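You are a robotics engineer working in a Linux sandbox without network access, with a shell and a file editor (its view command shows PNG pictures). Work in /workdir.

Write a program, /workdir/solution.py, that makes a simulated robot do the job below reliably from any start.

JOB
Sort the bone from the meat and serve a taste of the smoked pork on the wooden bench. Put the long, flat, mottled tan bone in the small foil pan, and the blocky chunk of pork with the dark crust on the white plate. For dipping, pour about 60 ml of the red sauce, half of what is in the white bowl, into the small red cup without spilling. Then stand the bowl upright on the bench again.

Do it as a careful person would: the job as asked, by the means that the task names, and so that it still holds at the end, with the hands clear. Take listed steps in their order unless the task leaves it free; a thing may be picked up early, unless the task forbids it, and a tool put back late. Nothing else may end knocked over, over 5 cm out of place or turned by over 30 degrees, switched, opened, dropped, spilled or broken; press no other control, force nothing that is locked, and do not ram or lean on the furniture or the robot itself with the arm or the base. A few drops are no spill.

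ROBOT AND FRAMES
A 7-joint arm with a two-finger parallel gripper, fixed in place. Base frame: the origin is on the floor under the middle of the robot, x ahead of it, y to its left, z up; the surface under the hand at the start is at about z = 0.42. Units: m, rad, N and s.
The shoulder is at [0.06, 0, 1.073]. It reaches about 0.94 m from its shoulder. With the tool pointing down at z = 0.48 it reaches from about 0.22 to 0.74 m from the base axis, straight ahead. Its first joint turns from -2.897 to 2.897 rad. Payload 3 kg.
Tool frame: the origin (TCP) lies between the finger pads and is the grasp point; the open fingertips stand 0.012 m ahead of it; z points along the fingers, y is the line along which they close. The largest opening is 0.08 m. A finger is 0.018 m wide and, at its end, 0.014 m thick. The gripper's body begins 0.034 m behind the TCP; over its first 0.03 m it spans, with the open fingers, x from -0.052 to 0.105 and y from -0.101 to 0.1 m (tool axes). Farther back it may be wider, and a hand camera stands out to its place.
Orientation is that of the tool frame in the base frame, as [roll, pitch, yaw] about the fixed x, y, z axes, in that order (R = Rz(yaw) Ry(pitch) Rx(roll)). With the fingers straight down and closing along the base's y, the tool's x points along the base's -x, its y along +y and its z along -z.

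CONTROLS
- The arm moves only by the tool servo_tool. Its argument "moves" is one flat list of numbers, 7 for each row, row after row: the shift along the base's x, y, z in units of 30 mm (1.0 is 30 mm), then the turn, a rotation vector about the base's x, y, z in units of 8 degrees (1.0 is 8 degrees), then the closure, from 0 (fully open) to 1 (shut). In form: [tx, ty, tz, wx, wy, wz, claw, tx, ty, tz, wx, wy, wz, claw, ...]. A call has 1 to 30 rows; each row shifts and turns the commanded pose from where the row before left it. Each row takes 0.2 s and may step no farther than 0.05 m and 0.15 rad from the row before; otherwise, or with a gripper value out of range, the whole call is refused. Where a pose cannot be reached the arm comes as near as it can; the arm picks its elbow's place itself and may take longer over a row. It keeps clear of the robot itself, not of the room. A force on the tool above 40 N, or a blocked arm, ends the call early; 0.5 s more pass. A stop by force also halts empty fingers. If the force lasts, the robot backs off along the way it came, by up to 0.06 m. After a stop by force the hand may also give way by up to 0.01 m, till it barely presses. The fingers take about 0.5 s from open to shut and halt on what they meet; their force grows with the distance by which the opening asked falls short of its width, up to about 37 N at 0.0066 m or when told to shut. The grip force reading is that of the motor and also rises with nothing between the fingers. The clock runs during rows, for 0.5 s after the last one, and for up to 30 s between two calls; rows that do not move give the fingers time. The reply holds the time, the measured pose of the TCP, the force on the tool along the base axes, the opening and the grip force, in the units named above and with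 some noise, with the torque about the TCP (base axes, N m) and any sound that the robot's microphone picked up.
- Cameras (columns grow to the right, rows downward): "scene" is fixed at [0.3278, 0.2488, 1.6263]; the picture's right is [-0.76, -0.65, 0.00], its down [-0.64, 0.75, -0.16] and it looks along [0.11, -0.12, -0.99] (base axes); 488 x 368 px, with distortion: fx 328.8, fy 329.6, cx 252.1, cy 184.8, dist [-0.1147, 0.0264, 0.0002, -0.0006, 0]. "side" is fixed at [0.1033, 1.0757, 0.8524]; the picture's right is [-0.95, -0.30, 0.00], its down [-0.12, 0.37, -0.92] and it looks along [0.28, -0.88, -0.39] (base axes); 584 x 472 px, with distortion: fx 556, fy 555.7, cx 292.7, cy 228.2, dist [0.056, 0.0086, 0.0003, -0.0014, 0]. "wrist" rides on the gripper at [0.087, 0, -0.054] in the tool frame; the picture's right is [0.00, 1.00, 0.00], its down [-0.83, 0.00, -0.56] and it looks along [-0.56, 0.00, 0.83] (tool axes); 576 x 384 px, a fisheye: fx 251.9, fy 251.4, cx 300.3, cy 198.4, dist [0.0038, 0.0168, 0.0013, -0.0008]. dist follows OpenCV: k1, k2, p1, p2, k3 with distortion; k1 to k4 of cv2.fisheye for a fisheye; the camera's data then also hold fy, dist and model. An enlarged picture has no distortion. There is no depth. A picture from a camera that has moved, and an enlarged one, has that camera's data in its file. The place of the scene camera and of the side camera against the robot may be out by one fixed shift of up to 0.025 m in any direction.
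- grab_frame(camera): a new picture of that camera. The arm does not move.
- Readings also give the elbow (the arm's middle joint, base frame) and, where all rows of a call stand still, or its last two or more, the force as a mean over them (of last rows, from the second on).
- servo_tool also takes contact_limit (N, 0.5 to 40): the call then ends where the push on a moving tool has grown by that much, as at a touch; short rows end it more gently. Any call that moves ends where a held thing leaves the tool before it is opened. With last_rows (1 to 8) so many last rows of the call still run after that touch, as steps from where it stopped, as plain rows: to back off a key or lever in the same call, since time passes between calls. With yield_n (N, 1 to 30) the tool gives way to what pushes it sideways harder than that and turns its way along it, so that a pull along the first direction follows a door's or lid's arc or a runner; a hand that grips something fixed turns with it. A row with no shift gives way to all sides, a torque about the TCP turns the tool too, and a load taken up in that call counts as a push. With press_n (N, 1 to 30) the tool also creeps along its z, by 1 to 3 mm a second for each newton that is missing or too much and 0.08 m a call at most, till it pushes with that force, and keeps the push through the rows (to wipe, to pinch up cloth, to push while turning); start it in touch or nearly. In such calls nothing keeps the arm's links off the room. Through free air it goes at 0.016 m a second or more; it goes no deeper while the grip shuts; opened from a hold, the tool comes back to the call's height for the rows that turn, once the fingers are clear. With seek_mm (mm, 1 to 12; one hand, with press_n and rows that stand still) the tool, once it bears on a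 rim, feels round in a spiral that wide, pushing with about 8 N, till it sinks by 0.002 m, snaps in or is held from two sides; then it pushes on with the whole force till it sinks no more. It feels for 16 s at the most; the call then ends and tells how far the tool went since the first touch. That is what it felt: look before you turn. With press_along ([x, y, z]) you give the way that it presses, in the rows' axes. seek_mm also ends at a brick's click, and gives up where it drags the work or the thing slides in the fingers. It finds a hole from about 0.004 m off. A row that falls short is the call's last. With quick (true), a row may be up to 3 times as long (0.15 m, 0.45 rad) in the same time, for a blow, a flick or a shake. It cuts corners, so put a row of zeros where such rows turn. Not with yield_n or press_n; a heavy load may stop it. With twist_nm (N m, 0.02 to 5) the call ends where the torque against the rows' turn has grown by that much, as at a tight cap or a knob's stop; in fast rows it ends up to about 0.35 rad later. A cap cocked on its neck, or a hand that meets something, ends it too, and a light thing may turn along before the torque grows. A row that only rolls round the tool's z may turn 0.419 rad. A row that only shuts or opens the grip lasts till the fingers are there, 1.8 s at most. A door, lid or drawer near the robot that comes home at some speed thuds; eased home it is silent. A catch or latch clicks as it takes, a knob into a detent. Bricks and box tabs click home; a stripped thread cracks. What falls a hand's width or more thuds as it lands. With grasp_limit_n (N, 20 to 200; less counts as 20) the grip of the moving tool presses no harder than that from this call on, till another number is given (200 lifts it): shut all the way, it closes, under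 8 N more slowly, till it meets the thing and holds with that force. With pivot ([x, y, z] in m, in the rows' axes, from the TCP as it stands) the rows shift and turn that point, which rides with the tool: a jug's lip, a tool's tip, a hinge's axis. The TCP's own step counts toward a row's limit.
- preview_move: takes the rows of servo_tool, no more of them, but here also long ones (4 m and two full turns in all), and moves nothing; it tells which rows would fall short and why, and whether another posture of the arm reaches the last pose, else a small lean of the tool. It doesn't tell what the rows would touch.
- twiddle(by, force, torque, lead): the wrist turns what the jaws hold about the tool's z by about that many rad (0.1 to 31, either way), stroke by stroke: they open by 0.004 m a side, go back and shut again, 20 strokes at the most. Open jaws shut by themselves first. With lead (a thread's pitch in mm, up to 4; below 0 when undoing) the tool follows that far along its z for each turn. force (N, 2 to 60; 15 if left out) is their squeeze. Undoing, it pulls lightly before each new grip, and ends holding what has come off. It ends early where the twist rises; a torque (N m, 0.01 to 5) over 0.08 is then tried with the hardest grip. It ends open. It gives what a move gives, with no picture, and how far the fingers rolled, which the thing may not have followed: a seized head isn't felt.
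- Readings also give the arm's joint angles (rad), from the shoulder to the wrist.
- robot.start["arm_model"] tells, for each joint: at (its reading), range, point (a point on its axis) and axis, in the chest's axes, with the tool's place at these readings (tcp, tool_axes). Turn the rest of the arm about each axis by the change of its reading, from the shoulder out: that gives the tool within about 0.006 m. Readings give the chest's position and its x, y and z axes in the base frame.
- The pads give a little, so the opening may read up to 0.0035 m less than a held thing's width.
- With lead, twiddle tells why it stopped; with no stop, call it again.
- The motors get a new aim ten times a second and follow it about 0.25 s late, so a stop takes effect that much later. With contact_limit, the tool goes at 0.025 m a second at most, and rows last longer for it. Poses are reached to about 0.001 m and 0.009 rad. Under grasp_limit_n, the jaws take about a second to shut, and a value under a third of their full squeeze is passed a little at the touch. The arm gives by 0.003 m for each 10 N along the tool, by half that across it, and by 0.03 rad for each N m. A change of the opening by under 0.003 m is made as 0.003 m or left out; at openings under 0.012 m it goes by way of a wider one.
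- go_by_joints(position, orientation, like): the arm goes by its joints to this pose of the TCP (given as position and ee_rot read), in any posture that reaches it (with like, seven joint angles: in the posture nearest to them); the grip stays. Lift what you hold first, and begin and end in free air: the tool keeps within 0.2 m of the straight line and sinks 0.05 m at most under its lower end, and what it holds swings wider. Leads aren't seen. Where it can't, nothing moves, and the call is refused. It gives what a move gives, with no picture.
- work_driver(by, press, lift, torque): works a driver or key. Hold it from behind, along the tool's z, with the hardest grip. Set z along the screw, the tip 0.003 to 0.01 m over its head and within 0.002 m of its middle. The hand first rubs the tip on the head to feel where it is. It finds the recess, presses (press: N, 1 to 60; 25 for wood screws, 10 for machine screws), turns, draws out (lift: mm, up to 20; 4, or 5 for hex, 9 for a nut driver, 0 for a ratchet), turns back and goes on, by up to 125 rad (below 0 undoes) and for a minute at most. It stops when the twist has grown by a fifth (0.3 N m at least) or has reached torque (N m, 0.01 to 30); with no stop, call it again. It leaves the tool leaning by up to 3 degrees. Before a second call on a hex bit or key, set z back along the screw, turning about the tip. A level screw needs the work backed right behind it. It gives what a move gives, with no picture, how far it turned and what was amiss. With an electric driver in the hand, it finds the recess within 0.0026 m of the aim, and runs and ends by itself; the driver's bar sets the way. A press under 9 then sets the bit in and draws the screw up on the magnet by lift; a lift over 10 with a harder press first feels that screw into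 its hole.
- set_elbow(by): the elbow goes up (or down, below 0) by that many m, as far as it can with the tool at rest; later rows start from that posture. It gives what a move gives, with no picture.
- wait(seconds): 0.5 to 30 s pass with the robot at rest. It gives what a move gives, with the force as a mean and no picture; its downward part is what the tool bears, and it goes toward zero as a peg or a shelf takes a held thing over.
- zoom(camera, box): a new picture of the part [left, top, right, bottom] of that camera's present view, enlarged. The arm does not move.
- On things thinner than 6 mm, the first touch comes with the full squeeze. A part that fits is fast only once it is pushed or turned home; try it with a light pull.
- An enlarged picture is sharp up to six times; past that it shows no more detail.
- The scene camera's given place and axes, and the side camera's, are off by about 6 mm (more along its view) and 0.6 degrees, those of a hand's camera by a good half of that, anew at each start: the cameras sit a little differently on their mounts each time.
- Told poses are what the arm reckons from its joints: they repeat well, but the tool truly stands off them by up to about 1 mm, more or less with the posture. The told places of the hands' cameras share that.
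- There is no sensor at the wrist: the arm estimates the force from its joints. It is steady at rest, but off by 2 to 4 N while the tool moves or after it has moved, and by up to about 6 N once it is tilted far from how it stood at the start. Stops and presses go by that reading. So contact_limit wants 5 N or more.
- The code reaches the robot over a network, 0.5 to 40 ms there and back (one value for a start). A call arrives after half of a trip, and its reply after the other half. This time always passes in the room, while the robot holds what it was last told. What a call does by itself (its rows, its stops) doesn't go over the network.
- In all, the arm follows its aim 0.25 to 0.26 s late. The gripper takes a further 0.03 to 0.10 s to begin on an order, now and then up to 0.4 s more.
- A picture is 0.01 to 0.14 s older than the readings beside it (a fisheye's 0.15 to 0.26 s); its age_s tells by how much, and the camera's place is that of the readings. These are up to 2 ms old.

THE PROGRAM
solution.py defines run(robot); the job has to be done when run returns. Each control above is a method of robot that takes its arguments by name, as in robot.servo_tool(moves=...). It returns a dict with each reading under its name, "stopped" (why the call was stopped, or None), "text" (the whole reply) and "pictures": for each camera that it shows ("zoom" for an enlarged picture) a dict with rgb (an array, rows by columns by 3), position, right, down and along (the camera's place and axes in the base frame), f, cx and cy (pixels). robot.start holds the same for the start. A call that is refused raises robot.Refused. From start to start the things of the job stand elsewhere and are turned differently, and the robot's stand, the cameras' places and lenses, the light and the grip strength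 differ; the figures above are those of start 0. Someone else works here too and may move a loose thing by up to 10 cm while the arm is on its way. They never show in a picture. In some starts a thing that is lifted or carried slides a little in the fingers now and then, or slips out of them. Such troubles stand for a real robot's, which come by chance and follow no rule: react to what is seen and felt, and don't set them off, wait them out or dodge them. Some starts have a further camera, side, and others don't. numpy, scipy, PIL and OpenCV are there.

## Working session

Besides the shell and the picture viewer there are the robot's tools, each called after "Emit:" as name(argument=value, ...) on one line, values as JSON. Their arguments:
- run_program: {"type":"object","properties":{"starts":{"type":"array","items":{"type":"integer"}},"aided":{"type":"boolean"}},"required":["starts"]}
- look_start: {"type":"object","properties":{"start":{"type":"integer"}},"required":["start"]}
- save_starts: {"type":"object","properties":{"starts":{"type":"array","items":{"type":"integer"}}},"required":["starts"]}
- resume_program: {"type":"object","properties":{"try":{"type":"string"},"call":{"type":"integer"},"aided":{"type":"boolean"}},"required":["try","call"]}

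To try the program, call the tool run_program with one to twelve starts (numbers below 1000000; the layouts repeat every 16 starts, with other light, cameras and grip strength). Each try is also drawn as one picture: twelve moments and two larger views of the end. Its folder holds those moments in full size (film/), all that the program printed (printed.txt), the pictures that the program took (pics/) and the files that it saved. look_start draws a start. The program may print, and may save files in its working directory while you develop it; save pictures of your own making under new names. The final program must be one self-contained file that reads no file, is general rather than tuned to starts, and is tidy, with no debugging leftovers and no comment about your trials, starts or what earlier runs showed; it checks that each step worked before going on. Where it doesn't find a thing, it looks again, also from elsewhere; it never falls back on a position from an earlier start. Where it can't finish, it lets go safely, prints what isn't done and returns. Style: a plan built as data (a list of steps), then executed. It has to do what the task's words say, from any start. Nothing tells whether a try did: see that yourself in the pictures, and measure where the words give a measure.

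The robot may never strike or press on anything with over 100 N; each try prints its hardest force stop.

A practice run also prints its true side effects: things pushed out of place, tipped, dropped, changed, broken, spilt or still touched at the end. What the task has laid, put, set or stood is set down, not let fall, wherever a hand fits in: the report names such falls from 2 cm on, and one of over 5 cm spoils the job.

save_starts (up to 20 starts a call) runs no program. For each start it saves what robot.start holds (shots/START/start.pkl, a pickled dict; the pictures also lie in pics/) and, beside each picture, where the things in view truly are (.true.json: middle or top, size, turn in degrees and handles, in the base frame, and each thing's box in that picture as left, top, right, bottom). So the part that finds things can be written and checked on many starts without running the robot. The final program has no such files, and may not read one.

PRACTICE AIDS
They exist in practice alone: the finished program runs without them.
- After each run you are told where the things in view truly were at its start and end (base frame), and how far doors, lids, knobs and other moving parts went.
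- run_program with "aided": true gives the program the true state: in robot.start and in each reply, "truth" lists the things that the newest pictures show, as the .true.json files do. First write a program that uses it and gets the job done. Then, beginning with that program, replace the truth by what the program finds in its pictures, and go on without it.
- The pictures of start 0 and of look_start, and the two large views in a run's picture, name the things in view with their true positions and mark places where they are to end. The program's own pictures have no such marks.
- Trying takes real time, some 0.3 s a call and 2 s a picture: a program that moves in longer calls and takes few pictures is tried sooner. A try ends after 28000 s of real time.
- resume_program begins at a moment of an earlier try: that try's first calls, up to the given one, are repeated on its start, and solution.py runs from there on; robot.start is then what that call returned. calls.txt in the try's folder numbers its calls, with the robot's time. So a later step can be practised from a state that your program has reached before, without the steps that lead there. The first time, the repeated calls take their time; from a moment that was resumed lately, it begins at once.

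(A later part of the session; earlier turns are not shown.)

View /workdir/view/a.png

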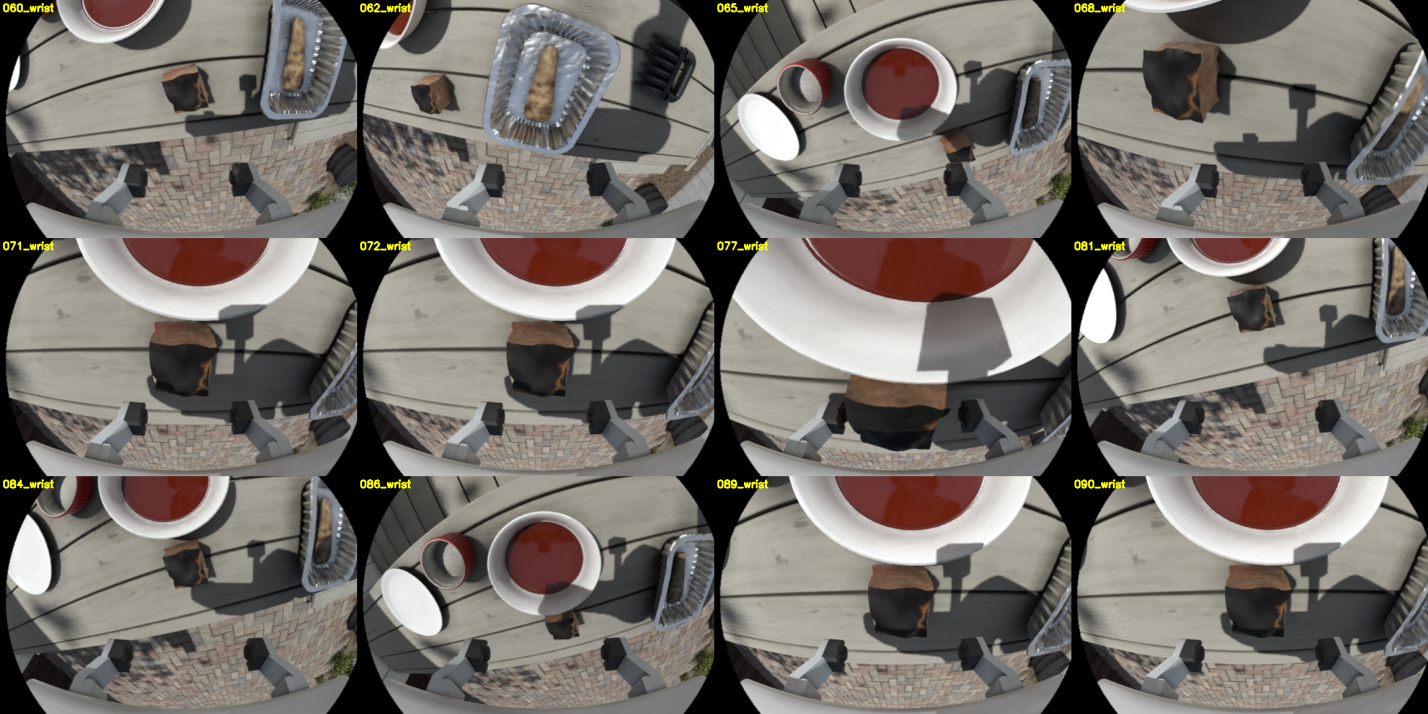

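```bash
cd /workdir; wc -l src/*.py; cat src/e_steps.py
```

```text
  218 src/a_geometry.py
  272 src/b_vision.py
   99 src/c_arm.py
  201 src/d_planning.py
  544 src/e_steps.py
 1334 total
# ---------------------------------------------------------------- looking

class Job:
    """What the robot knows of the bench, and what it holds."""

    def __init__(self, robot):
        self.robot, self.arm = robot, Arm(robot)
        self.things, self.load = {}, None
        self.white, self.mount = bench_colour([robot.start["pictures"]["wrist"]]), np.zeros(3)
        self.misses, self.false_alarms = 0, 0  # grasps that failed; times that the cup only seemed to have moved
        self.fill = None  # ml in the bowl at first
        self.tilted, self.served = 0.0, 0.0  # the bowl's greatest tilt so far, and the ml in the cup
        self.failed = []  # the parts of the job that are not done

    def others(self, *names):
        """The things on the bench but for those named and the one that is held."""
        held = self.load.name if self.load else None
        return [thing for name, thing in self.things.items() if name not in names and name != held]

    def held_rim(self):
        bowl = compose(self.arm.pose, self.load.grip)
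        return Rim(bowl.p + bowl.R.apply(HEIGHT["bowl"] * UP), bowl.R.apply(UP))

    def view(self, picture):
        boxes, bowl = list(hand_boxes(self.arm.gap)), None
        if self.load and self.load.name == "bowl":
            bowl = self.held_rim()
        elif self.load:
            points = thing_points(self.load.name)
            for piece in (points[k:k + 4] for k in range(0, len(points) - 2, 2)):
                corners = carried(self.load.grip, np.concatenate([piece, piece + HEIGHT[self.load.name] * UP]))
                boxes.append((corners.min(0) - 0.003, corners.max(0) + 0.003))
        return View(picture, self.white, self.mount, self.arm.pose, boxes, bowl)

    def glance(self):
        return self.view(self.robot.grab_frame(camera="wrist")["pictures"]["wrist"])

    def close_up(self, view, name):
        """An enlarged picture of a vessel, from where the view was taken."""
        ring = circle(rim_of(self.things[name]), RADIUS[name] + 0.02, np.linspace(0, 2 * np.pi, 24))
        column, row, _ = view.project(ring)
        rows, columns = view.data["rgb"].shape[:2]
        box = np.clip([column.min(), row.min(), column.max(), row.max()], 0, [columns, rows] * 2)
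        return self.view(self.robot.zoom(camera="wrist", box=[int(edge) for edge in box])["pictures"]["zoom"])

    def note(self, thing):
        """Takes a sighting if it is a sure one, or a fair one that confirms the last, and tells whether it was."""
        confirms = thing.name in self.things and unmoved(self.things[thing.name], thing, 0.006)
        if thing.score < SURE[thing.name] * (0.5 if confirms else 1.0):
            return False
        dishes = [dish for dish in self.others(thing.name) if dish.name in HOLLOW and thing.name in DISH]
        self.things[thing.name] = thing._replace(base=float(surface(dishes, at(thing.xy, BENCH), 0.0)))
        return True

    def spot(self, name, view, reach=0.12):
        known = self.things[name]
        return self.note(locate(name, [view], known.xy, (reach, reach), known.base))


def survey(job, *names):
    """Searches the whole bench for the things, from ever more places."""
    missing, views = list(names or SURE), []
    job.arm.move(raised(job.arm.pose, max(job.arm.pose.p[2], 0.6)))
    for sweep in SWEEPS:
        for degrees, radius, z in sweep:
            job.arm.move(Pose(polar(np.radians(degrees), radius, z), pointing_down(np.radians(degrees))))
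            views.append(job.glance())
        if not job.things:
            job.white = bench_colour([view.data for view in views])
        for view in views:
            view.white = job.white
        missing = [name for name in missing if not job.note(locate(name, views[-len(sweep):], (0.45, 0.0), (0.4, 0.7)))]
        if not missing:
            return
    raise Trouble("not found: " + ", ".join(missing))


def vantage(job, name, turn=0.0, z=0.61):
    """A pose from which the wrist camera has the thing in full view, and which keeps a held bowl upright."""
    place = job.things[name].xy
    R = pointing_down(azimuth(place) + turn)
    if job.load and job.load.name == "bowl":
        grip = inverse(job.load.grip)
        R = frame(0, azimuth(place) + turn - heading_of(grip)).R * grip.R
    poses = [Pose(polar(azimuth(place), np.clip(extent(place), least, 0.68), z), R) for least in (0.33, 0.355, 0.38)]
    return next((pose for pose in poses if wrist_bend(pose) < 0.52), poses[-1])


def look(job, name, turn=0.0):
    """Looks at a thing from above, following it if it has moved. Gives the view, or None if it isn't there."""
    for _ in range(3):
        before, now = job.things[name], job.arm.pose
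        job.arm.move(raised(now, max(now.p[2], 0.56)), vantage(job, name, turn))
        view = job.glance()
        if not job.spot(name, view):
            break
        if np.linalg.norm(job.things[name].xy - before.xy) < 0.03:
            return view
    return None


def inspect(job, name):
    """Looks for a thing from several sides and, with an empty hand, all over the bench. Gives the view."""
    now = job.arm.pose
    first = np.clip(heading_of(now) - azimuth(now.p), -1.0, 1.0) if job.load else 0.0
    for turn in (first, first + 0.7, first - 0.7):
        if name not in job.things or turn < first and not job.load:
            survey(job, name)
        view = look(job, name, turn)
        if view:
            return view
    raise Trouble(f"the {name} is not to be seen")


def look_around(job, name, reach):
    """Looks at a thing and at all that stands within the reach of its middle."""
    inspect(job, name)
    neighbours = [thing.name for thing in job.others(name) if distance_from(thing, job.things[name].xy) < reach]
    for neighbour in neighbours:
        look(job, neighbour)


def measure_rim(job, name, view):
    """A vessel's rim in an enlarged picture, with that picture; no rim where it doesn't fit well."""
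    close = job.close_up(view, name)
    fit, rim = fit_rim(close, name, rim_of(job.things[name]), [0.003, 0.003, 0.005])
    return (rim if fit > 0.45 else None), close


def calibrate(job):
    """Finds how the wrist camera sits on its mount, from where the cup's rim appears as the hand turns."""
    for _ in range(2):
        inspect(job, "cup")
        equations, centres = [], []
        for turn, z in ((0.0, 0.61), (-0.9, 0.58), (0.9, 0.58)):
            job.arm.move(vantage(job, "cup", turn, z))
            view = job.glance()
            rim = measure_rim(job, "cup", view)[0] if job.spot("cup", view, 0.02) else None
            if rim is not None:
                equations.append(np.hstack([-view.axes, np.eye(3)[:, :2]]))
                centres.append(rim.centre - rim_of(job.things["cup"]).centre * UP)
        if len(centres) == 3:
            equations, centres = np.vstack(equations), np.concatenate(centres)
            solution = np.linalg.lstsq(equations, centres, rcond=None)[0]
            if np.abs(equations @ solution - centres).max() < 0.003 and np.linalg.norm(solution[:3]) < 0.02:
                job.mount = solution[:3]
                return


def sauce_seen(job, name):
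    """The ml in the bowl or the cup as it stands on the bench; None if no level shows from any side."""
    view = inspect(job, name)
    for turn in (0.9, -0.9, None):
        rim, close = measure_rim(job, name, view) if view else (None, None)
        ml = sauce_in(close, name, rim) if rim else None
        if ml is not None or turn is None:
            return ml
        view = look(job, name, turn)


def unmoved(before, after, tolerance):
    period = {"bone": 2 * np.pi, "pan": np.pi, "pork": np.pi / 2}.get(before.name, 1e-9)
    return np.linalg.norm(after.xy - before.xy) < tolerance and abs(wrap(after.yaw - before.yaw, period)) < 25 * tolerance


def elsewhere(known, seen, view, tolerance, margin):
    """Whether a sighting is at another place than the known one, and fits the view better than that by the margin."""
    here = search(known.name, [view], known.xy, (tolerance / 2,) * 2, 0.002, [known.yaw], known.base)
    return not unmoved(known, seen, tolerance) and seen.score > margin * here.score


def approach(job, name, plan):
    """Goes to wait over a thing until two looks show it where it was planned for. The plan gives (way there, ...)."""
    for attempt in range(6):
        planned, chosen = job.things[name], plan()
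        job.arm.move(*chosen[0])
        for reach in (0.12, 0.03):
            view = job.glance()
            if not job.spot(name, view, reach):
                inspect(job, name)
                break
            if elsewhere(planned, job.things[name], view, 0.004, 1.15 + 0.15 * attempt):
                break
        else:
            job.things[name] = planned
            return chosen[1:]
    raise Trouble(f"the {name} is not where it was at each look")


# ---------------------------------------------------------------- handling

def way_to(job, pose):
    """Up, across and down to a pose; food is carried round the bowl and the cup."""
    now = job.arm.pose
    way = [raised(now, pose.p[2])] if now.p[2] < pose.p[2] - 0.004 else []
    if job.load:
        way += detour(way[0] if way else now, pose, job.others())
    return way + [pose]


def first_in_reach(job, choices, what):
    """The first of the choices (way there, poses that follow, ...) that the arm can go through."""
    for way, after, *rest in choices:
        if job.arm.reaches(way + after):
            return (way, *after, *rest)
    raise Trouble(f"no way to {what} is clear and in reach")


def has_moved(job, name):
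    """Whether the thing shows clearly better at another place than where it is thought to be."""
    known, view = job.things[name], job.glance()
    seen = locate(name, [view], known.xy, (0.1, 0.1), known.base)
    return elsewhere(known, seen, view, 0.012, 1.4) and job.note(seen)


def seize(job, name, grasp, widths):
    """Goes down to the grasp and shuts the fingers, if the thing is still there."""
    arm, start, opening = job.arm, job.arm.pose, job.arm.gap
    try:
        met = arm.touch(backed(grasp, 0.003), 8)
        if met or has_moved(job, name):
            raise Trouble(f"the hand met something on its way to the {name}" if met else f"the {name} has moved")
        arm.touch(grasp, 5, 0.0007)
        height = arm.pose.p[2]
        arm.fingers(0.0, 8)
        if not widths[0] < arm.gap < widths[1] or arm.pose.p[2] > height + 0.005:
            arm.fingers(opening)
            raise Trouble(f"the fingers did not close on the {name}")
    except Trouble:
        job.misses += 1
        arm.move(start)
        raise


def still_held(job):
    if job.arm.gap < SHUT:
        name, job.load, job.misses = job.load.name, None, job.misses + 1
        job.things[name] = job.things[name]._replace(xy=job.arm.pose.p[:2], base=BENCH)
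        raise Trouble(f"the {name} slipped out of the fingers")


def pick_up(job, name):
    arm, dish = job.arm, DISH[name]
    look_around(job, name, 0.125)

    def plan():
        poses = food_grasps(job.things[name], job.things[dish], job.others(name, dish), arm.pose, job.misses)
        return first_in_reach(job, ((way_to(job, hover(pose, FINGERTIP)), [pose]) for pose in poses), f"take the {name}")

    grasp, = approach(job, name, plan)
    arm.fingers(OPENING[name], 1)
    seize(job, name, grasp, (0.018, 0.066))
    job.load, arm.pace = taken(job.things[name], arm.pose, arm.gap), STEADY
    arm.move(hover(arm.pose, job.load.grip.p[2]))
    still_held(job)


def release(job):
    """Opens the fingers a little, eases them back and opens them wider, so that they take nothing along."""
    arm, pose = job.arm, job.arm.pose
    arm.fingers(arm.gap + RELEASE, 6)
    job.load, arm.pace = None, GENTLE
    arm.move(backed(pose, 0.022))
    arm.fingers(arm.gap + 2 * RELEASE)
    arm.pace = BRISK
    arm.move(backed(pose, 0.032), backed(pose, max(OVERHEAD + 0.02 - pose.p[2], 0.05)))


def lower(job, pose, beyond):
    """Lowers the load until it rests, a little beyond the pose if need be and possible. Gives the height left over."""
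    deeper = raised(pose, pose.p[2] - beyond)
    job.arm.touch(deeper if job.arm.reaches([deeper]) else pose, 6)
    still_held(job)
    return job.arm.pose.p[2] - pose.p[2]


def put_down(job, name):
    arm, load, dish = job.arm, job.load, DISH[name]

    def lookout(pose):
        """Where the dish's end under the camera shows past the load."""
        p = at(job.things[dish].xy, hover(pose, load.grip.p[2]).p[2] + 0.012) - 0.03 * toward(heading_of(pose))
        return Pose(polar(azimuth(p), min(extent(p), 0.67), p[2]), pose.R)

    def plan():
        still_held(job)
        poses = placings(load, job.things[dish], job.others(dish), arm.pose)
        return first_in_reach(job, ((way_to(job, lookout(pose)), [pose]) for _, pose in poses), f"put the {name} down")

    for _ in range(4):
        pose, = approach(job, dish, plan)
        above = hover(pose, load.grip.p[2])
        arm.move(above)
        if not has_moved(job, dish) and lower(job, pose, 0.003) < 0.018:
            lying = compose(arm.pose, load.grip)
            release(job)
            job.note(job.things[name]._replace(xy=lying.p[:2]))
            return
        arm.move(above)
    raise Trouble(f"the way into the {dish} is not clear")


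def lies_in_dish(job, name):
    dish = DISH[name]
    view = inspect(job, dish)
    if not job.spot(name, view):
        inspect(job, name)
    if distance_from(job.things[dish], job.things[name].xy) > -0.035:
        raise Trouble(f"the {name} lies beside the middle of the {dish}")


def feel_bowl(job):
    """Measures how the bowl sits in the fingers, and gives the view that was taken for it."""
    still_held(job)
    view, tool = job.glance(), job.arm.pose
    bare = View(view.data, job.white, job.mount, tool, hand_boxes(job.arm.gap))
    fit, rim = 0.0, job.held_rim()
    for width in (0.6, 2.5, 5.0, 9.0, 3.5):
        trial = fit_rim(bare, "bowl", rim, width * PLAY[0], width * PLAY[1], tool)
        if trial[0] > max(fit, 0.42):
            fit, rim = trial
    lip = rim.centre - tool.p
    lip -= (lip @ rim.axis) * rim.axis
    lip /= np.linalg.norm(lip)
    R = Rotation.from_matrix(np.stack([lip, np.cross(rim.axis, lip), rim.axis], 1))
    job.load = job.load._replace(grip=compose(inverse(tool), Pose(section(rim, "bowl", 0.0).centre, R)))
    return job.view(view.data)


def upright(job, foot, bearing=None):
    """The tool's pose for the held bowl upright on a point, with its lip toward the bearing or as it is now."""
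    lip = compose(job.arm.pose, job.load.grip).R.apply([1.0, 0.0, 0.0])
    return compose(frame(foot, np.arctan2(lip[1], lip[0]) if bearing is None else bearing), inverse(job.load.grip))


def take_bowl(job):
    arm = job.arm
    look_around(job, "cup", 0.17)
    if job.fill is None:
        job.fill = sauce_seen(job, "bowl") or 2 * MEASURE
    else:
        inspect(job, "bowl")
    arm.fingers(OPENING["bowl"], 1)

    def plan():
        ways = bowl_grasps(job.things["bowl"], job.things["cup"], job.others("bowl", "cup"), arm.pose)
        choices = ((way_to(job, backed(pose, 0.052)), [pose], grip) for pose, grip in ways)
        return first_in_reach(job, choices, "take the bowl")

    grasp, grip = approach(job, "bowl", plan)
    seize(job, "bowl", grasp, (SHUT, 0.012))
    job.load, arm.pace = Load("bowl", grip, arm.pose, arm.gap), GENTLE
    foot = at(job.things["bowl"].xy, BENCH + 0.025)
    arm.move(upright(job, foot))
    feel_bowl(job)
    arm.move(level_overhead(job))


def firmly_held(job):
    """Like feel_bowl, but the fingers must still cover enough of the bowl's wall."""
    view, grip = feel_bowl(job), job.load.grip
    if FINGERTIP - carried(grip, np.array([[-RADIUS["bowl"], 0.0, HEIGHT["bowl"]]]))[0, 2] < HOLD:
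        raise Trouble("the bowl is sliding out of the fingers")
    return view


def lacking(job):
    """The ml still to be served of the measure asked for, which is to be half of the bowl."""
    return (MEASURE + job.fill / 2) / 2 - job.served


def read_cup(job):
    """Looks at the cup and reads its level, as far as that agrees with the bowl's tilt."""
    expected = job.fill - bowl_keeps(job.tilted)
    if expected <= 0:
        inspect(job, "cup")
        return
    seen = sauce_seen(job, "cup")
    job.served = expected if seen is None else float(np.clip(seen, expected - 25, expected + 25))


def cup_under_lip(job, view):
    """Whether the cup's rim shows past the bowl where it should; each false alarm makes the test milder."""
    rim = rim_of(job.things["cup"])
    fit, seen = fit_rim(view, "cup", rim, [0.002, 0.002, 0.0])
    miss = np.linalg.norm(seen.centre[:2] - rim.centre[:2])
    return fit > 0.38 - 0.12 * job.false_alarms and miss < 0.01 + 0.005 * job.false_alarms


def tip(job, left, goal):
    """Drains the bowl from the ml left in it to the goal and tilts it back. Tells whether the cup stayed under its lip."""
    arm, first, last = job.arm, tilt_keeping(left) - TILT_STEP, tilt_keeping(goal)
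    safe = tilt_keeping(job.fill) - np.radians(8)

    def pose(bearing, tilt):
        return pouring(job.load.grip, job.things["cup"], bearing, tilt)

    def choices():
        for _, bearing in pour_ways(job.load.grip, job.things["cup"], job.others("cup")):
            foot = compose(pose(bearing, safe), job.load.grip).p
            way = [level_overhead(job), upright(job, at(foot, OVERHEAD), bearing)]
            yield way, [pose(bearing, safe), pose(bearing, last + 0.05)], bearing

    firmly_held(job)
    way, *_, bearing = first_in_reach(job, choices(), "pour")
    arm.move(*way)
    try:
        for tilt in (safe, first):
            firmly_held(job)
            arm.move(pose(bearing, tilt))
        for tilt in [*np.linspace(first, last, int((last - first) / TILT_STEP) + 2)[1:], last]:
            if not cup_under_lip(job, firmly_held(job)):
                return False
            arm.move(pose(bearing, tilt))
        arm.rest(DRAIN)
        return True
    finally:
        if job.load:
            job.tilted = max(job.tilted, np.arccos(job.held_rim().axis[2]))
            arm.move(pose(bearing, safe))
            arm.move(level_overhead(job))


def pour(job):
    """Pours in rounds, each for most of what the cup still lacks, and looks at the cup between them."""
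    read_cup(job)
    left = job.fill - job.served
    for _ in range(7):
        if lacking(job) < 4:
            return
        cup, before = job.things["cup"], job.served
        goal = left - min(2 + lacking(job), 11 + 0.5 * lacking(job))
        stayed = tip(job, left, goal)
        read_cup(job)
        left = goal if stayed else left - (job.served - before)
        job.false_alarms += not stayed and unmoved(cup, job.things["cup"], 0.005)
    raise Trouble("too little sauce comes out")


def level_overhead(job):
    """The tool's pose for the held bowl upright and clear of everything, over where it is now."""
    foot = compose(job.arm.pose, job.load.grip).p
    return upright(job, at(foot, max(foot[2], OVERHEAD)))


def stand_bowl(job):
    """Stands the bowl where it was taken from, or on the nearest free spot."""
    arm, home = job.arm, job.things["bowl"]
    arm.move(level_overhead(job))
    x, y = options(*[np.arange(-0.12, 0.121, 0.02)] * 2)
    feet = at(home.xy, BENCH) + np.stack([x, y, 0 * x], 1)
    cost = crowding(job.others(), feet[:, None] + thing_points("bowl")) + 0.5 * np.hypot(x, y)
    turn = heading_of(job.load.home) - heading_of(inverse(job.load.grip))
    for _ in range(4):
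        foot = feet[np.argmin(cost)]
        cost += np.linalg.norm(feet - foot, axis=1) < 0.035
        arm.move(upright(job, at(foot, OVERHEAD), turn))
        feel_bowl(job)
        arm.move(upright(job, at(foot, OVERHEAD)))
        if lower(job, upright(job, foot), 0.006) < 0.007:
            job.things["bowl"] = home._replace(xy=foot[:2])
            release(job)
            return
        arm.move(level_overhead(job))
    raise Trouble("the bowl finds no free spot")


def sauce_served(job):
    """Checks that the bowl stands upright on the bench, that the cup holds its measure and that no sauce is missing."""
    left = sauce_seen(job, "bowl")
    if left is None:
        raise Trouble("the bowl is not seen to stand with sauce in it")
    read_cup(job)
    print(f"About {job.served:.0f} ml of sauce are in the cup and {left:.0f} ml in the bowl.")
    if lacking(job) > LEEWAY:
        raise Trouble("the cup holds too little")
    if lacking(job) < -LEEWAY:
        job.failed.append("pour no more than the measure")
    if job.fill - job.served - left > UNSEEN:
        job.failed.append("pour without spilling")


def clear_away(job):
    pose = job.arm.pose
    job.arm.move(raised(pose, max(pose.p[2], 0.7)))


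def put_back(job):
    """Sets down what is held, where it was taken from; straight down if it has hardly been lifted."""
    still_held(job)
    home, gone = job.load.home, job.arm.pose.p - job.load.home.p
    if np.linalg.norm(gone[:2]) > 0.015 or gone[2] > 0.075:
        if job.load.name == "bowl":
            stand_bowl(job)
            return
        job.arm.move(*way_to(job, hover(home, job.load.grip.p[2])))
    lower(job, home, 0.002)
    release(job)


def let_go(job):
    job.arm.rest(0.5)
    for _ in range(TRIES):
        if not job.load:
            job.arm.pace = BRISK
            return
        try:
            put_back(job)
        except (Trouble, job.robot.Refused) as trouble:
            print(f"While letting go: {trouble}.")


# ---------------------------------------------------------------- the plan

PLAN = [
    ("find the things", [(survey,), (calibrate,)]),
    ("put the bone in the foil pan", [(pick_up, "bone"), (put_down, "bone"), (lies_in_dish, "bone")]),
    ("put the pork on the plate", [(pick_up, "pork"), (put_down, "pork"), (lies_in_dish, "pork")]),
    ("pour the sauce and stand the bowl", [(take_bowl,), (pour,), (stand_bowl,), (sauce_served,)]),
    ("take the hand clear", [(clear_away,)]),
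]


def carry_out(job, title, actions):
    """Tries a step until its checks pass, letting go after each trouble, and tells whether they did."""
    for _ in range(TRIES):
        if job.load:
            break
        try:
            for action, *arguments in actions:
                action(job, *arguments)
            return True
        except (Trouble, job.robot.Refused) as trouble:
            print(f"Trying to {title}: {trouble}.")
            let_go(job)
    return False


def run(robot):
    job = Job(robot)
    for title, actions in PLAN:
        if not carry_out(job, title, actions):
            job.failed.append(title)
    print("Not done: " + "; ".join(job.failed) + "." if job.failed else "The job is done.")
```

```bash
cd /workdir; cat src/a_geometry.py src/b_vision.py
```

```text
"""Puts the bone in the foil pan and the pork on the plate, then pours a measure of sauce into the cup.

The job is the list PLAN at the end of the file. Things are found with the wrist camera by matching
their shapes and colours in pictures laid flat on the bench. Units are m, rad, N and ml.
"""
from collections import namedtuple
from itertools import product

import cv2
import numpy as np
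from scipy.spatial import ConvexHull
from scipy.spatial.transform import Rotation

Pose = namedtuple("Pose", "p R")
Thing = namedtuple("Thing", "name xy yaw base score")
Rim = namedtuple("Rim", "centre axis")
Load = namedtuple("Load", "name grip home gap")  # grip: its pose in the tool frame; home: where it was taken from

UP = np.array([0.0, 0.0, 1.0])
BENCH = 0.42
SHOULDER = np.array([0.06, 0.0, 1.073])
STAND = np.array([0.16, 0.2, 0.74])  # a front corner of the top of the robot's stand
UPPER_ARM, FOREARM, FOREARM_KINK = 0.3266, 0.3928, 0.2116
WRIST, HAND = 0.088, 0.207  # from the wrist across to the tool's axis, and along that to the TCP
OPEN = 0.08
SHUT = 0.0015  # below this opening the fingers are empty
OPENING = {"bone": 0.066, "pork": OPEN, "bowl": 0.04}  # with which the fingers go round a thing, or the bowl's wall
RELEASE = 0.014  # how much wider the fingers go to let go in a dish
# The largest shift and turn in a row: with an empty hand, with food and with the bowl of sauce.
BRISK, STEADY, GENTLE = (0.045, 0.135), (0.025, 0.1), (0.003, 0.016)
FINGERTIP = 0.012
SQUEEZE = 20.0
PINCH = 0.02  # how far under the bowl's rim the TCP goes; the fingertips stay over the sauce
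HOLD = 0.018  # the least of the bowl's wall that the fingers are to cover
OVERHEAD = 0.502  # a height that clears everything on the bench

DISH = {"bone": "pan", "pork": "plate"}
MEASURE, LEEWAY = 60.0, 10.0
UNSEEN = 14.0  # so much sauce may cling to the walls or be misread; more has been spilt
TRIES = 8
TILT_STEP, DRAIN = np.radians(3), 4.0  # the bowl is tilted step by step, then drains for so many seconds
# The score from which a sighting counts.
SURE = {"pan": 0.18, "plate": 0.2, "bowl": 0.25, "cup": 0.4, "bone": 0.35, "pork": 0.16}
PLATE_GLOW = np.float32([-0.06, -0.08, 0.0])  # how the light thrown back by the plate pales what lies on it
# Places to search the bench from: azimuth in degrees, distance from the shoulder's axis, height.
SWEEPS = [[(-35, 0.38, 0.72), (0, 0.38, 0.72), (35, 0.38, 0.72)],
          [(55, 0.5, 0.7), (20, 0.55, 0.7), (-20, 0.55, 0.7), (-55, 0.5, 0.7)],
          [(-65, 0.33, 0.78), (-20, 0.33, 0.78), (20, 0.33, 0.78), (65, 0.33, 0.78)]]

RADIUS = {"bowl": 0.075, "cup": 0.045, "plate": 0.1}
HEIGHT = {"bowl": 0.061, "cup": 0.046, "plate": 0.02, "pan": 0.05, "pork": 0.054, "bone": 0.014}
# Height of a dish's surface against the signed distance from its outline.
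HOLLOW = {"pan": ([-0.034, -0.011, 0.0], [0.002, 0.05, 0.05]),
          "plate": ([-0.04, -0.02, 0.0], [0.009, 0.013, 0.02])}
# Radius against height over the foot.
INSIDE = {"bowl": ([0.0085, 0.0095, 0.011, 0.0132, 0.0164, 0.021, 0.0246, 0.033, 0.042, 0.061],
                   [0.0, 0.028, 0.036, 0.044, 0.051, 0.0565, 0.0593, 0.0645, 0.068, 0.0722]),
          "cup": ([0.0078, 0.046], [0.0382, 0.039])}
BRIM = {"bowl": 0.045, "cup": 0.0335}  # the highest sauce level to look for; over it the cup has a ledge
BOWL_OUTSIDE = ([0.0, 0.007, 0.0105, 0.016, 0.023, 0.032, 0.042, 0.052, 0.061],
                [0.034, 0.034, 0.045, 0.055, 0.062, 0.0668, 0.070, 0.0725, 0.075])
BOWL_FLARE = np.radians(14)
PLAY = np.array([[0.0012, 0.0004, 0.0012], [0.016, 0.03, 0.008]])  # how the pinched bowl shifts and turns, in tool axes
CUP_LINING = 0.0432  # the radius at which the white of the cup's rim meets its red


class Trouble(Exception):
    """A step did not work out."""


# ---------------------------------------------------------------- geometry

def ramp(x, low, high):
    return np.clip((x - low) / (high - low), 0.0, 1.0)


def wrap(angle, period=2 * np.pi):
    return (angle + period / 2) % period - period / 2


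def toward(angle):
    """Level unit vector(s) with the given bearing."""
    return np.stack([np.cos(angle), np.sin(angle), np.zeros_like(angle)], -1)


def at(xy, z):
    return np.array([xy[0], xy[1], z])


def azimuth(p):
    return np.arctan2(p[..., 1] - SHOULDER[1], p[..., 0] - SHOULDER[0])


def extent(p):
    return np.hypot(p[..., 0] - SHOULDER[0], p[..., 1] - SHOULDER[1])


def polar(angle, radius, z):
    return at(SHOULDER + radius * toward(angle), z)


def pointing_down(heading):
    """Fingers down, with the wrist camera looking along the heading."""
    return Rotation.from_rotvec(np.multiply.outer(heading, UP)) * Rotation.from_euler("y", np.pi)


def tipped(bearing, angle):
    """The turn that tips an upright axis toward the bearing."""
    return Rotation.from_rotvec(np.asarray(angle)[..., None] * np.cross(UP, toward(bearing)))


def heading_of(pose):
    across = pose.R.apply([0.0, 1.0, 0.0])
    return azimuth(pose.p) + wrap(np.arctan2(-across[..., 0], across[..., 1]) - azimuth(pose.p))


def raised(pose, z):
    return Pose(at(pose.p, z), pose.R)


def backed(pose, distance):
    return Pose(pose.p - distance * pose.R.apply(UP), pose.R)


def compose(a, b):
    return Pose(a.p + a.R.apply(b.p), a.R * b.R)


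def inverse(pose):
    return Pose(-pose.R.inv().apply(pose.p), pose.R.inv())


def frame(foot, yaw):
    """The pose of an upright thing."""
    return Pose(foot, Rotation.from_rotvec(np.multiply.outer(yaw, UP)))


def carried(pose, points):
    """Points of a frame at each of its poses."""
    return pose.p[..., None, :] + points @ pose.R.inv().as_matrix()


def circle(rim, radius, angles):
    first = np.cross([0.0, 1.0, 0.0], rim.axis)
    first /= np.linalg.norm(first)
    spokes = np.cos(angles)[:, None] * first + np.sin(angles)[:, None] * np.cross(rim.axis, first)
    return rim.centre + np.multiply.outer(radius, spokes)


def rim_of(thing):
    return Rim(at(thing.xy, thing.base + HEIGHT[thing.name]), UP)


def section(rim, name, height):
    """A vessel's cross-section at a height over its foot."""
    return Rim(rim.centre + (height - HEIGHT[name]) * rim.axis, rim.axis)


def outline(name, x, y, yaw):
    """Signed distance from a thing's outline seen from above. The bone's yaw points to its wide end."""
    if name in RADIUS:
        return np.hypot(x, y) - RADIUS[name]
    u, v = x * np.cos(yaw) + y * np.sin(yaw), y * np.cos(yaw) - x * np.sin(yaw)
    length, width, corner = {"pan": (0.11, 0.08, 0.035), "pork": (0.025, 0.025, 0.004),
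                             "bone": (0.067, bone_width(u) / 2, 0.009)}[name]
    du, dv = np.abs(u) - length + corner, np.abs(v) - width + corner
    return np.hypot(np.maximum(du, 0), np.maximum(dv, 0)) + np.minimum(np.maximum(du, dv), 0) - corner


def bone_width(along):
    return np.interp(along, [-0.067, 0.05], [0.020, 0.048])


def distance_from(thing, points):
    return outline(thing.name, points[..., 0] - thing.xy[0], points[..., 1] - thing.xy[1], thing.yaw)


def surface(things, points, margin):
    """Height of the highest thing within the margin of each point."""
    top = np.full(points.shape[:-1], BENCH)
    for thing in things:
        d = distance_from(thing, points)
        height = np.interp(d + margin, *HOLLOW[thing.name]) if thing.name in HOLLOW else HEIGHT[thing.name]
        top = np.maximum(top, np.where(d < margin, thing.base + height, BENCH))
    return top


def sauce_up_to(name, level):
    """What an upright vessel holds up to a height over its foot."""
    z = np.linspace(INSIDE[name][0][0], max(level, INSIDE[name][0][0]), 100)
    return float(np.mean(np.pi * np.interp(z, *INSIDE[name]) ** 2) * (z[-1] - z[0]) * 1e6)


def bowl_keeps(tilt):
    """What the bowl can hold at a tilt."""
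    heights, radii = INSIDE["bowl"]
    z = np.linspace(heights[0], heights[-1], 200)[1:]
    r = np.interp(z, heights, radii)
    chord = np.clip((radii[-1] - (heights[-1] - z) / np.tan(max(tilt, 1e-3))) / r, -1, 1)
    segments = r * r * (np.arccos(chord) - chord * np.sqrt(1 - chord ** 2))
    return float(segments.mean() * (heights[-1] - heights[0]) * 1e6)


def tilt_keeping(ml):
    tilts = np.radians(np.arange(72.0, 5.0, -1.0))
    return float(np.interp(ml, [bowl_keeps(t) for t in tilts], tilts))


def hand_boxes(opening):
    """The hand as boxes (low corner, high corner) in the tool frame."""
    half = opening / 2
    boxes = [([-0.022, -0.101, -0.1], [0.022, 0.101, -0.034])]
    for low, high in (([-0.009, half, -0.014], [0.009, half + 0.014, 0.012]),
                      ([-0.011, half, -0.034], [0.011, half + 0.026, -0.012])):
        boxes += [(low, high), ([low[0], -high[1], low[2]], [high[0], -low[1], high[2]])]
    return np.array(boxes)


# ---------------------------------------------------------------- pictures

def log_colour(rgb):
    """Red over green, green over blue and brightness, as logarithms."""
    logs = np.log(rgb.astype(np.float32) + 6)
    return np.stack([logs[..., 0] - logs[..., 1], logs[..., 1] - logs[..., 2], logs.mean(-1)], -1)


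def bench_colour(pictures):
    """The colour of the sunlit wood that fills most of the pictures."""
    pixels = np.concatenate([cv2.blur(p["rgb"], (3, 3))[:len(p["rgb"]) * 2 // 3:2, ::2].reshape(-1, 3) for p in pictures])
    colours = log_colour(pixels[pixels.sum(1) > 90])
    light = np.percentile(colours[:, 2], 70)
    return np.append(np.median(colours[np.abs(colours[:, 2] - light) < 0.2, :2], 0), light).astype(np.float32)


class Camera:
    """Projects points. The mount is a correction of the camera's told place, in its own axes."""

    def __init__(self, picture, mount=np.zeros(3)):
        self.data = picture
        self.axes = np.stack([picture["right"], picture["down"], picture["along"]], 1)
        self.position = picture["position"] + self.axes @ mount

    def project(self, points):
        """Columns, rows, and whether each point falls in the picture."""
        x, y, z = np.moveaxis((points - self.position) @ self.axes, -1, 0)
        off_axis = np.arctan2(np.hypot(x, y), z)
        model, k = self.data.get("model"), self.data.get("dist")
        if model == "fisheye":
            t = off_axis ** 2
            scale = off_axis * (1 + t * (k[0] + t * (k[1] + t * (k[2] + t * k[3])))) / (np.hypot(x, y) + 1e-9)
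            a, b, ahead = x * scale, y * scale, off_axis < 1.1
        else:
            a, b, ahead = x / np.maximum(z, 1e-3), y / np.maximum(z, 1e-3), off_axis < (0.85 if model else 1.12)
            if model:
                r = a * a + b * b
                gain = 1 + r * (k[0] + r * (k[1] + r * k[4]))
                a, b = (a * gain + 2 * k[2] * a * b + k[3] * (r + 2 * a * a),
                        b * gain + 2 * k[3] * a * b + k[2] * (r + 2 * b * b))
        column = self.data["cx"] + self.data["f"] * a
        row = self.data["cy"] + self.data.get("fy", self.data["f"]) * b
        rows, columns = self.data["rgb"].shape[:2]
        return column, row, ahead & (column > 1) & (row > 1) & (column < columns - 2) & (row < rows - 2)


class View(Camera):
    """A picture whose colours are measured against the bench's, without the parts that the hand and its load hide."""

    def __init__(self, picture, white, mount=np.zeros(3), tool=None, boxes=(), bowl=None):
        super().__init__(picture, mount)
        self.white, self.tool, self.boxes, self.bowl = white, tool, boxes, bowl

    def through(self, points, rim, radius):
        """Whether the lines of sight to the points pass through a disc."""
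        rays = points - self.position
        share = (rim.centre - self.position) @ rim.axis / (rays @ rim.axis + 1e-12)
        miss = np.linalg.norm(self.position + share[..., None] * rays - rim.centre, axis=-1)
        return (share > 0) & (share < 1) & (miss < radius)

    def clear(self, points):
        """Whether the lines of sight to the points miss the boxes of the tool frame and a held bowl."""
        free = np.ones(points.shape[:-1], bool)
        if self.tool is not None:
            eye = self.tool.R.inv().apply(self.position - self.tool.p)
            scale = 1 / ((points - self.position) @ self.tool.R.as_matrix() + 1e-12)
            for low, high in self.boxes:
                one, other = (low - 0.002 - eye) * scale, (high + 0.002 - eye) * scale
                enter, leave = np.minimum(one, other).max(-1), np.maximum(one, other).min(-1)
                free &= (enter > leave) | (enter > 1) | (leave < 0)
        if self.bowl is not None:
            for height, radius in zip(*BOWL_OUTSIDE):
                free &= ~self.through(points, section(self.bowl, "bowl", height), radius + 0.002)
        return free

    def sample(self, points, blur=0.7):
        """Colours at a two-dimensional array of points, and whether each is seen."""
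        column, row, inside = self.project(points)
        smooth = cv2.GaussianBlur(self.data["rgb"].astype(np.float32), (0, 0), blur)
        colour = log_colour(cv2.remap(smooth, column.astype(np.float32), row.astype(np.float32), cv2.INTER_LINEAR))
        colour -= self.white
        colour[..., :2] -= 0.04 * np.clip(colour[..., 2:], -1, 0)  # shade is bluer than sunlight
        return colour, inside & self.clear(points)

    def pixels(self, length, point):
        return self.data["f"] * length / np.linalg.norm(point - self.position)


def evidence(colour, kind):
    """How well each colour fits a kind of surface, from 0 to 1."""
    a, b, light = np.moveaxis(colour, -1, 0)
    if kind == "red":
        return ramp(a - 1.3 * b, 0.14, 0.28) * ramp(a, 0.05, 0.12)
    if kind == "tan":
        return ramp(a + b, 0.05, 0.15) * ramp(a - b, 0.11, 0.06)
    if kind == "meat":
        return ramp(a + b, 0.16, 0.3) * ramp(b, 0.02, 0.07) * ramp(a - b, -0.015, 0.025) * ramp(a, 0.6, 0.45)
    if kind == "pork":
        return np.maximum(evidence(colour, "meat"), ramp(light, -0.55, -0.95) * (0.5 + 0.5 * ramp(a - b, 0.04, 0.08)))
    return ramp(a + b, -0.08, -0.2) * ramp(light, -0.9, -0.5)  # foil, which mirrors the sky


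class Layer:
    """A view laid flat on a level plane."""

    def __init__(self, view, xs, ys, z):
        self.step = xs[1] - xs[0]
        points = np.stack(np.broadcast_arrays(xs[:, None], ys[None, :], z), -1)
        blur = np.clip(0.5 * view.pixels(self.step, points[len(xs) // 2, len(ys) // 2]), 0.7, 4.0)
        self.colour, seen = view.sample(points, blur)
        self.bearing = np.arctan2(view.position[1] - points[..., 1], view.position[0] - points[..., 0])
        self.seen = cv2.erode(seen.astype(np.uint8), np.ones((3, 3), np.uint8)).astype(np.float32)
        dx, dy = np.gradient(self.colour * np.float32([1.5, 1.5, 1.0]), axis=(0, 1))
        strength = (dx * dx + dy * dy).sum(-1) + 0.04 ** 2
        self.edges = (dx * dx - dy * dy).sum(-1) / strength, 2 * (dx * dy).sum(-1) / strength

    def total(self, image, kernel):
        return cv2.filter2D((image * self.seen).astype(np.float32), -1, kernel.astype(np.float32),
                            borderType=cv2.BORDER_CONSTANT)

    def band(self, d, low, high):
        return ramp(d, low - self.step / 2, low + self.step / 2) * ramp(d, high + self.step / 2, high - self.step / 2)

    def cover(self, kernel):
        return self.total(1.0, kernel) / kernel.sum()

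    def mean(self, image, d, low, high):
        """The image's mean between two distances from an outline, for each place of the outline."""
        kernel = self.band(d, low, high)
        return self.total(image, kernel) / (kernel.sum() * np.maximum(self.cover(kernel), 0.3))

    def facing(self, image, d, low, high):
        """Like the mean, but the side of the outline that faces the camera counts for it and the far side against."""
        kernel = self.band(d, low, high)
        nx, ny = np.array(np.gradient(d, self.step)) * kernel / kernel.sum()
        return self.total(image * np.cos(self.bearing), nx) + self.total(image * np.sin(self.bearing), ny)

    def edge(self, d, inset):
        """How well the picture's edges follow an outline, and the part of the outline that is seen."""
        kernel = np.exp(-0.5 * ((d + inset) / max(0.6 * self.step, 0.0011)) ** 2)
        nx, ny = np.gradient(d, self.step)
        agree = self.total(self.edges[0], kernel * (nx * nx - ny * ny)) + self.total(self.edges[1], kernel * 2 * nx * ny)
        cover = self.cover(kernel)
        return np.maximum(agree, 0) / (kernel.sum() * np.maximum(cover, 0.4)), cover


def match(name, view, xs, ys, yaws, base):
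    """The thing's fit at each yaw and place, from 0 to 1, and how much of it the view would show there."""
    top = Layer(view, xs, ys, base + HEIGHT[name] - {"pork": 0.006, "bone": 0.005}.get(name, 0.0))
    size = {"pan": 0.14, "plate": 0.115, "bowl": 0.08, "bone": 0.09}.get(name, 0.058)
    grid = np.arange(-int(size / top.step), int(size / top.step) + 1) * top.step
    light = top.colour[..., 2]
    kind = evidence(top.colour, {"bone": "tan", "pan": "foil"}.get(name, "red"))
    if name == "pork":
        foot = Layer(view, xs, ys, base + 0.002)
        colours = [layer.colour - PLATE_GLOW * (base > BENCH) for layer in (top, foot)]
        kind = np.minimum(*(evidence(colour, "pork") for colour in colours))
        top_meat, foot_meat = (evidence(colour, "meat") for colour in colours)
    fits, covers = [], []
    for yaw in yaws:
        d = outline(name, grid[:, None], grid[None, :], yaw)
        edge, cover = top.edge(d, {"bowl": 0.001, "cup": 0.002}.get(name, 0.0))
        if name == "bowl":
            fit = edge * ramp(top.mean(kind, d, -1, -0.012), 0.04, 0.2)
        elif name == "cup":
            near_wall = top.mean(kind, d, -0.003, 0.006) + top.facing(kind, d, -0.003, 0.006)
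            far_lining = top.mean(kind, d, -0.01, -0.005) - top.facing(kind, d, -0.01, -0.005)
            fit = edge * ramp(near_wall - far_lining, 0.0, 0.2)
        elif name == "plate":
            fit = edge * ramp(top.mean(light, d, -0.014, -0.003) - top.mean(light, d, 0.003, 0.014), 0.08, 0.3)
        elif name == "pan":
            fit = edge * ramp(top.mean(kind, d, -0.01, 0.0) - top.mean(kind, d, 0.003, 0.012), 0.05, 0.4)
        elif name == "bone":
            fit = (top.mean(kind, d, -1, 0.0) - top.mean(kind, d, 0.002, 0.016)) * (0.8 + 0.2 * edge)
        else:
            body = top.mean(kind, d, -1, 0.0) - 0.7 * top.mean(kind, d, 0.002, 0.014)
            faces = (foot.facing(foot_meat, d, -0.007, 0.0) - foot.facing(foot_meat, d, 0.0, 0.007)
                     + top.facing(top_meat, d, 0.0, 0.007) - top.facing(top_meat, d, -0.007, 0.0))
            fit = np.maximum(body, 0) * (0.2 + 1.57 * np.maximum(faces, 0)) * (0.8 + 0.4 * edge)
            fit *= ramp(foot.mean(foot_meat, d, -1, 0.0), 0.02, 0.1)
        fits.append(fit)
        covers.append(cover)
    return np.array(fits), np.array(covers)


def search(name, views, centre, reach, step, yaws, base):
    """The best place of a thing within the reach (along x and y) of the centre."""
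    rim = {"pan": 0.14, "plate": 0.115}.get(name, 0.09)
    pad = int(rim / step)
    xs, ys = (centre[k] + step * np.arange(-int(reach[k] / step) - pad, int(reach[k] / step) + pad + 1) for k in (0, 1))
    total, weights = 0.0, 0.0
    for view in views:
        fit, cover = match(name, view, xs, ys, yaws, base)
        aside = np.hypot(xs[:, None] - view.position[0], ys[None, :] - view.position[1]) / (view.position[2] - base)
        weight = ramp(cover, 0.15, 0.4) * (0.3 + 0.7 * cover) * ramp(aside, 3.0, 1.2)
        total, weights = total + weight * fit, weights + weight
    score = (total / np.maximum(weights, 0.55))[:, pad:-pad, pad:-pad]
    k, i, j = np.unravel_index(np.argmax(score), score.shape)
    return Thing(name, np.array([xs[pad + i], ys[pad + j]]), float(yaws[k]), base, float(score[k, i, j]))


def locate(name, views, centre, reach, base=BENCH):
    """A coarse search and then a fine one."""
    period, count = {"bone": (2 * np.pi, 36), "pan": (np.pi, 30), "pork": (np.pi / 2, 9)}.get(name, (0.0, 1))
    rough = search(name, views, centre, reach, 0.003 if name == "cup" else 0.004, np.arange(count) * period / count, base)
    yaws = rough.yaw + np.linspace(-1, 1, 11 if period else 1) * period / count
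    if name == "bone":
        yaws = np.concatenate([yaws, yaws + np.pi])
    step = 0.001 if len(views) == 1 else 0.002
    return search(name, views, rough.xy, (0.008, 0.008), step, yaws, base)


def rim_edges(name, rim, eye, angles):
    """The edges that show on a vessel's rim, as (points at each angle, whether each shows from the eye)."""
    everywhere = np.ones(len(angles), bool)
    if name == "cup":
        return [(circle(rim, CUP_LINING, angles), everywhere)]
    heights = np.linspace(0.009, HEIGHT["bowl"], 80)
    radii = np.polyval(np.polyfit(*np.array(BOWL_OUTSIDE)[:, 2:], 4), heights)
    wall = np.array([circle(section(rim, name, z), r, angles) for z, r in zip(heights, radii)])
    normals = circle(rim, 1.0, angles) - rim.centre - np.gradient(radii, heights)[:, None, None] * rim.axis
    facing = ((normals * (eye - wall)).sum(-1) > 0).sum(0)
    belly = wall[-np.maximum(facing, 1), np.arange(len(angles))]
    return [(wall[-1], everywhere), (circle(rim, INSIDE[name][1][-1], angles), facing > 0), (belly, facing > 25)]


def fit_rim(view, name, rim, shift, turn=0.0, pivot=None):
    """How well a vessel's rim can follow the picture's edges, from 0 to 1, and the pose at which it does.

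    The search spreads by the shift along the pivot's axes and by the turn about them, and narrows from round to round.
    """
    pivot = pivot or frame(rim.centre, 0.0)
    curves, shown = map(np.array, zip(*rim_edges(name, rim, view.position, np.linspace(0, 2 * np.pi, 120))))
    column, row, inside = view.project(curves)
    seen = shown & inside & view.clear(curves)
    if seen[0].mean() < 0.15:
        return 0.0, rim
    outward = np.arctan2(np.gradient(column, axis=1), -np.gradient(row, axis=1))[seen][:, None]
    points = carried(inverse(pivot), curves[seen])
    random = np.random.default_rng(0)
    mean, spread = np.zeros(6), np.diag(np.append(np.broadcast_to(shift, 3), np.broadcast_to(turn, 3)) ** 2 + 1e-14)
    for blur in [width for width in (0.0016, 0.0008, 0.0004) if width < np.max(shift)]:
        sigma = max(view.pixels(blur, rim.centre), 0.8)
        slopes = np.gradient(cv2.GaussianBlur(log_colour(view.data["rgb"]) * np.float32(sigma), (0, 0), sigma), axis=(0, 1))
        for _ in range(6):
            trials = random.multivariate_normal(mean, spread, 600)
            poses = compose(pivot, Pose(trials[:, :3], Rotation.from_rotvec(trials[:, 3:])))
            column, row, _ = view.project(carried(poses, points))
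            dy, dx = (cv2.remap(s, column.astype(np.float32), row.astype(np.float32), cv2.INTER_LINEAR) for s in slopes)
            across, along = dx * np.cos(outward) + dy * np.sin(outward), dy * np.cos(outward) - dx * np.sin(outward)
            plain = np.linalg.norm(across, axis=-1) - 2 * np.linalg.norm(along, axis=-1)
            contrast = np.maximum(across[..., 0] if name == "cup" else plain, 0)
            fits = (contrast / (contrast + 0.02)).mean(1)
            best = np.argsort(-fits)[:30]
            spread = 0.3 * spread + 0.7 * (trials[best] - mean).T @ (trials[best] - mean) / len(best)
            mean = trials[best].mean(0)
    moved = compose(compose(pivot, Pose(mean[:3], Rotation.from_rotvec(mean[3:]))), inverse(pivot))
    return float(fits.max()), Rim(moved.p + moved.R.apply(rim.centre), moved.R.apply(rim.axis))


def sauce_in(view, name, rim):
    """The ml in an upright vessel, from the height at which its wall gives way to the sauce; None if that isn't seen."""
    heights, radii = INSIDE[name]
    levels = np.arange(heights[0] - 0.002, BRIM[name] + 0.002, 0.0002)
    angles = np.linspace(0, 2 * np.pi, 240)
    wall = np.array([circle(section(rim, name, z), np.interp(z, heights, radii), angles) for z in levels])
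    colour, seen = view.sample(wall, max(view.pixels(0.0003, rim.centre), 0.7))
    seen &= view.through(wall, rim, radii[-1] - 0.001)
    pale = cv2.blur(colour[..., 2] - 2 * (colour[..., 0] - colour[..., 1]), (1, 7))
    rise, seen = np.clip(pale[10:] - pale[:-10], -0.6, 0.6), seen[10:] & seen[:-10]
    step = cv2.blur((rise * seen).sum(1) / np.maximum(seen.sum(1), 40), (1, 5)).ravel()
    return sauce_up_to(name, levels[5 + np.argmax(step)]) if step.max() > 0.15 else None
```

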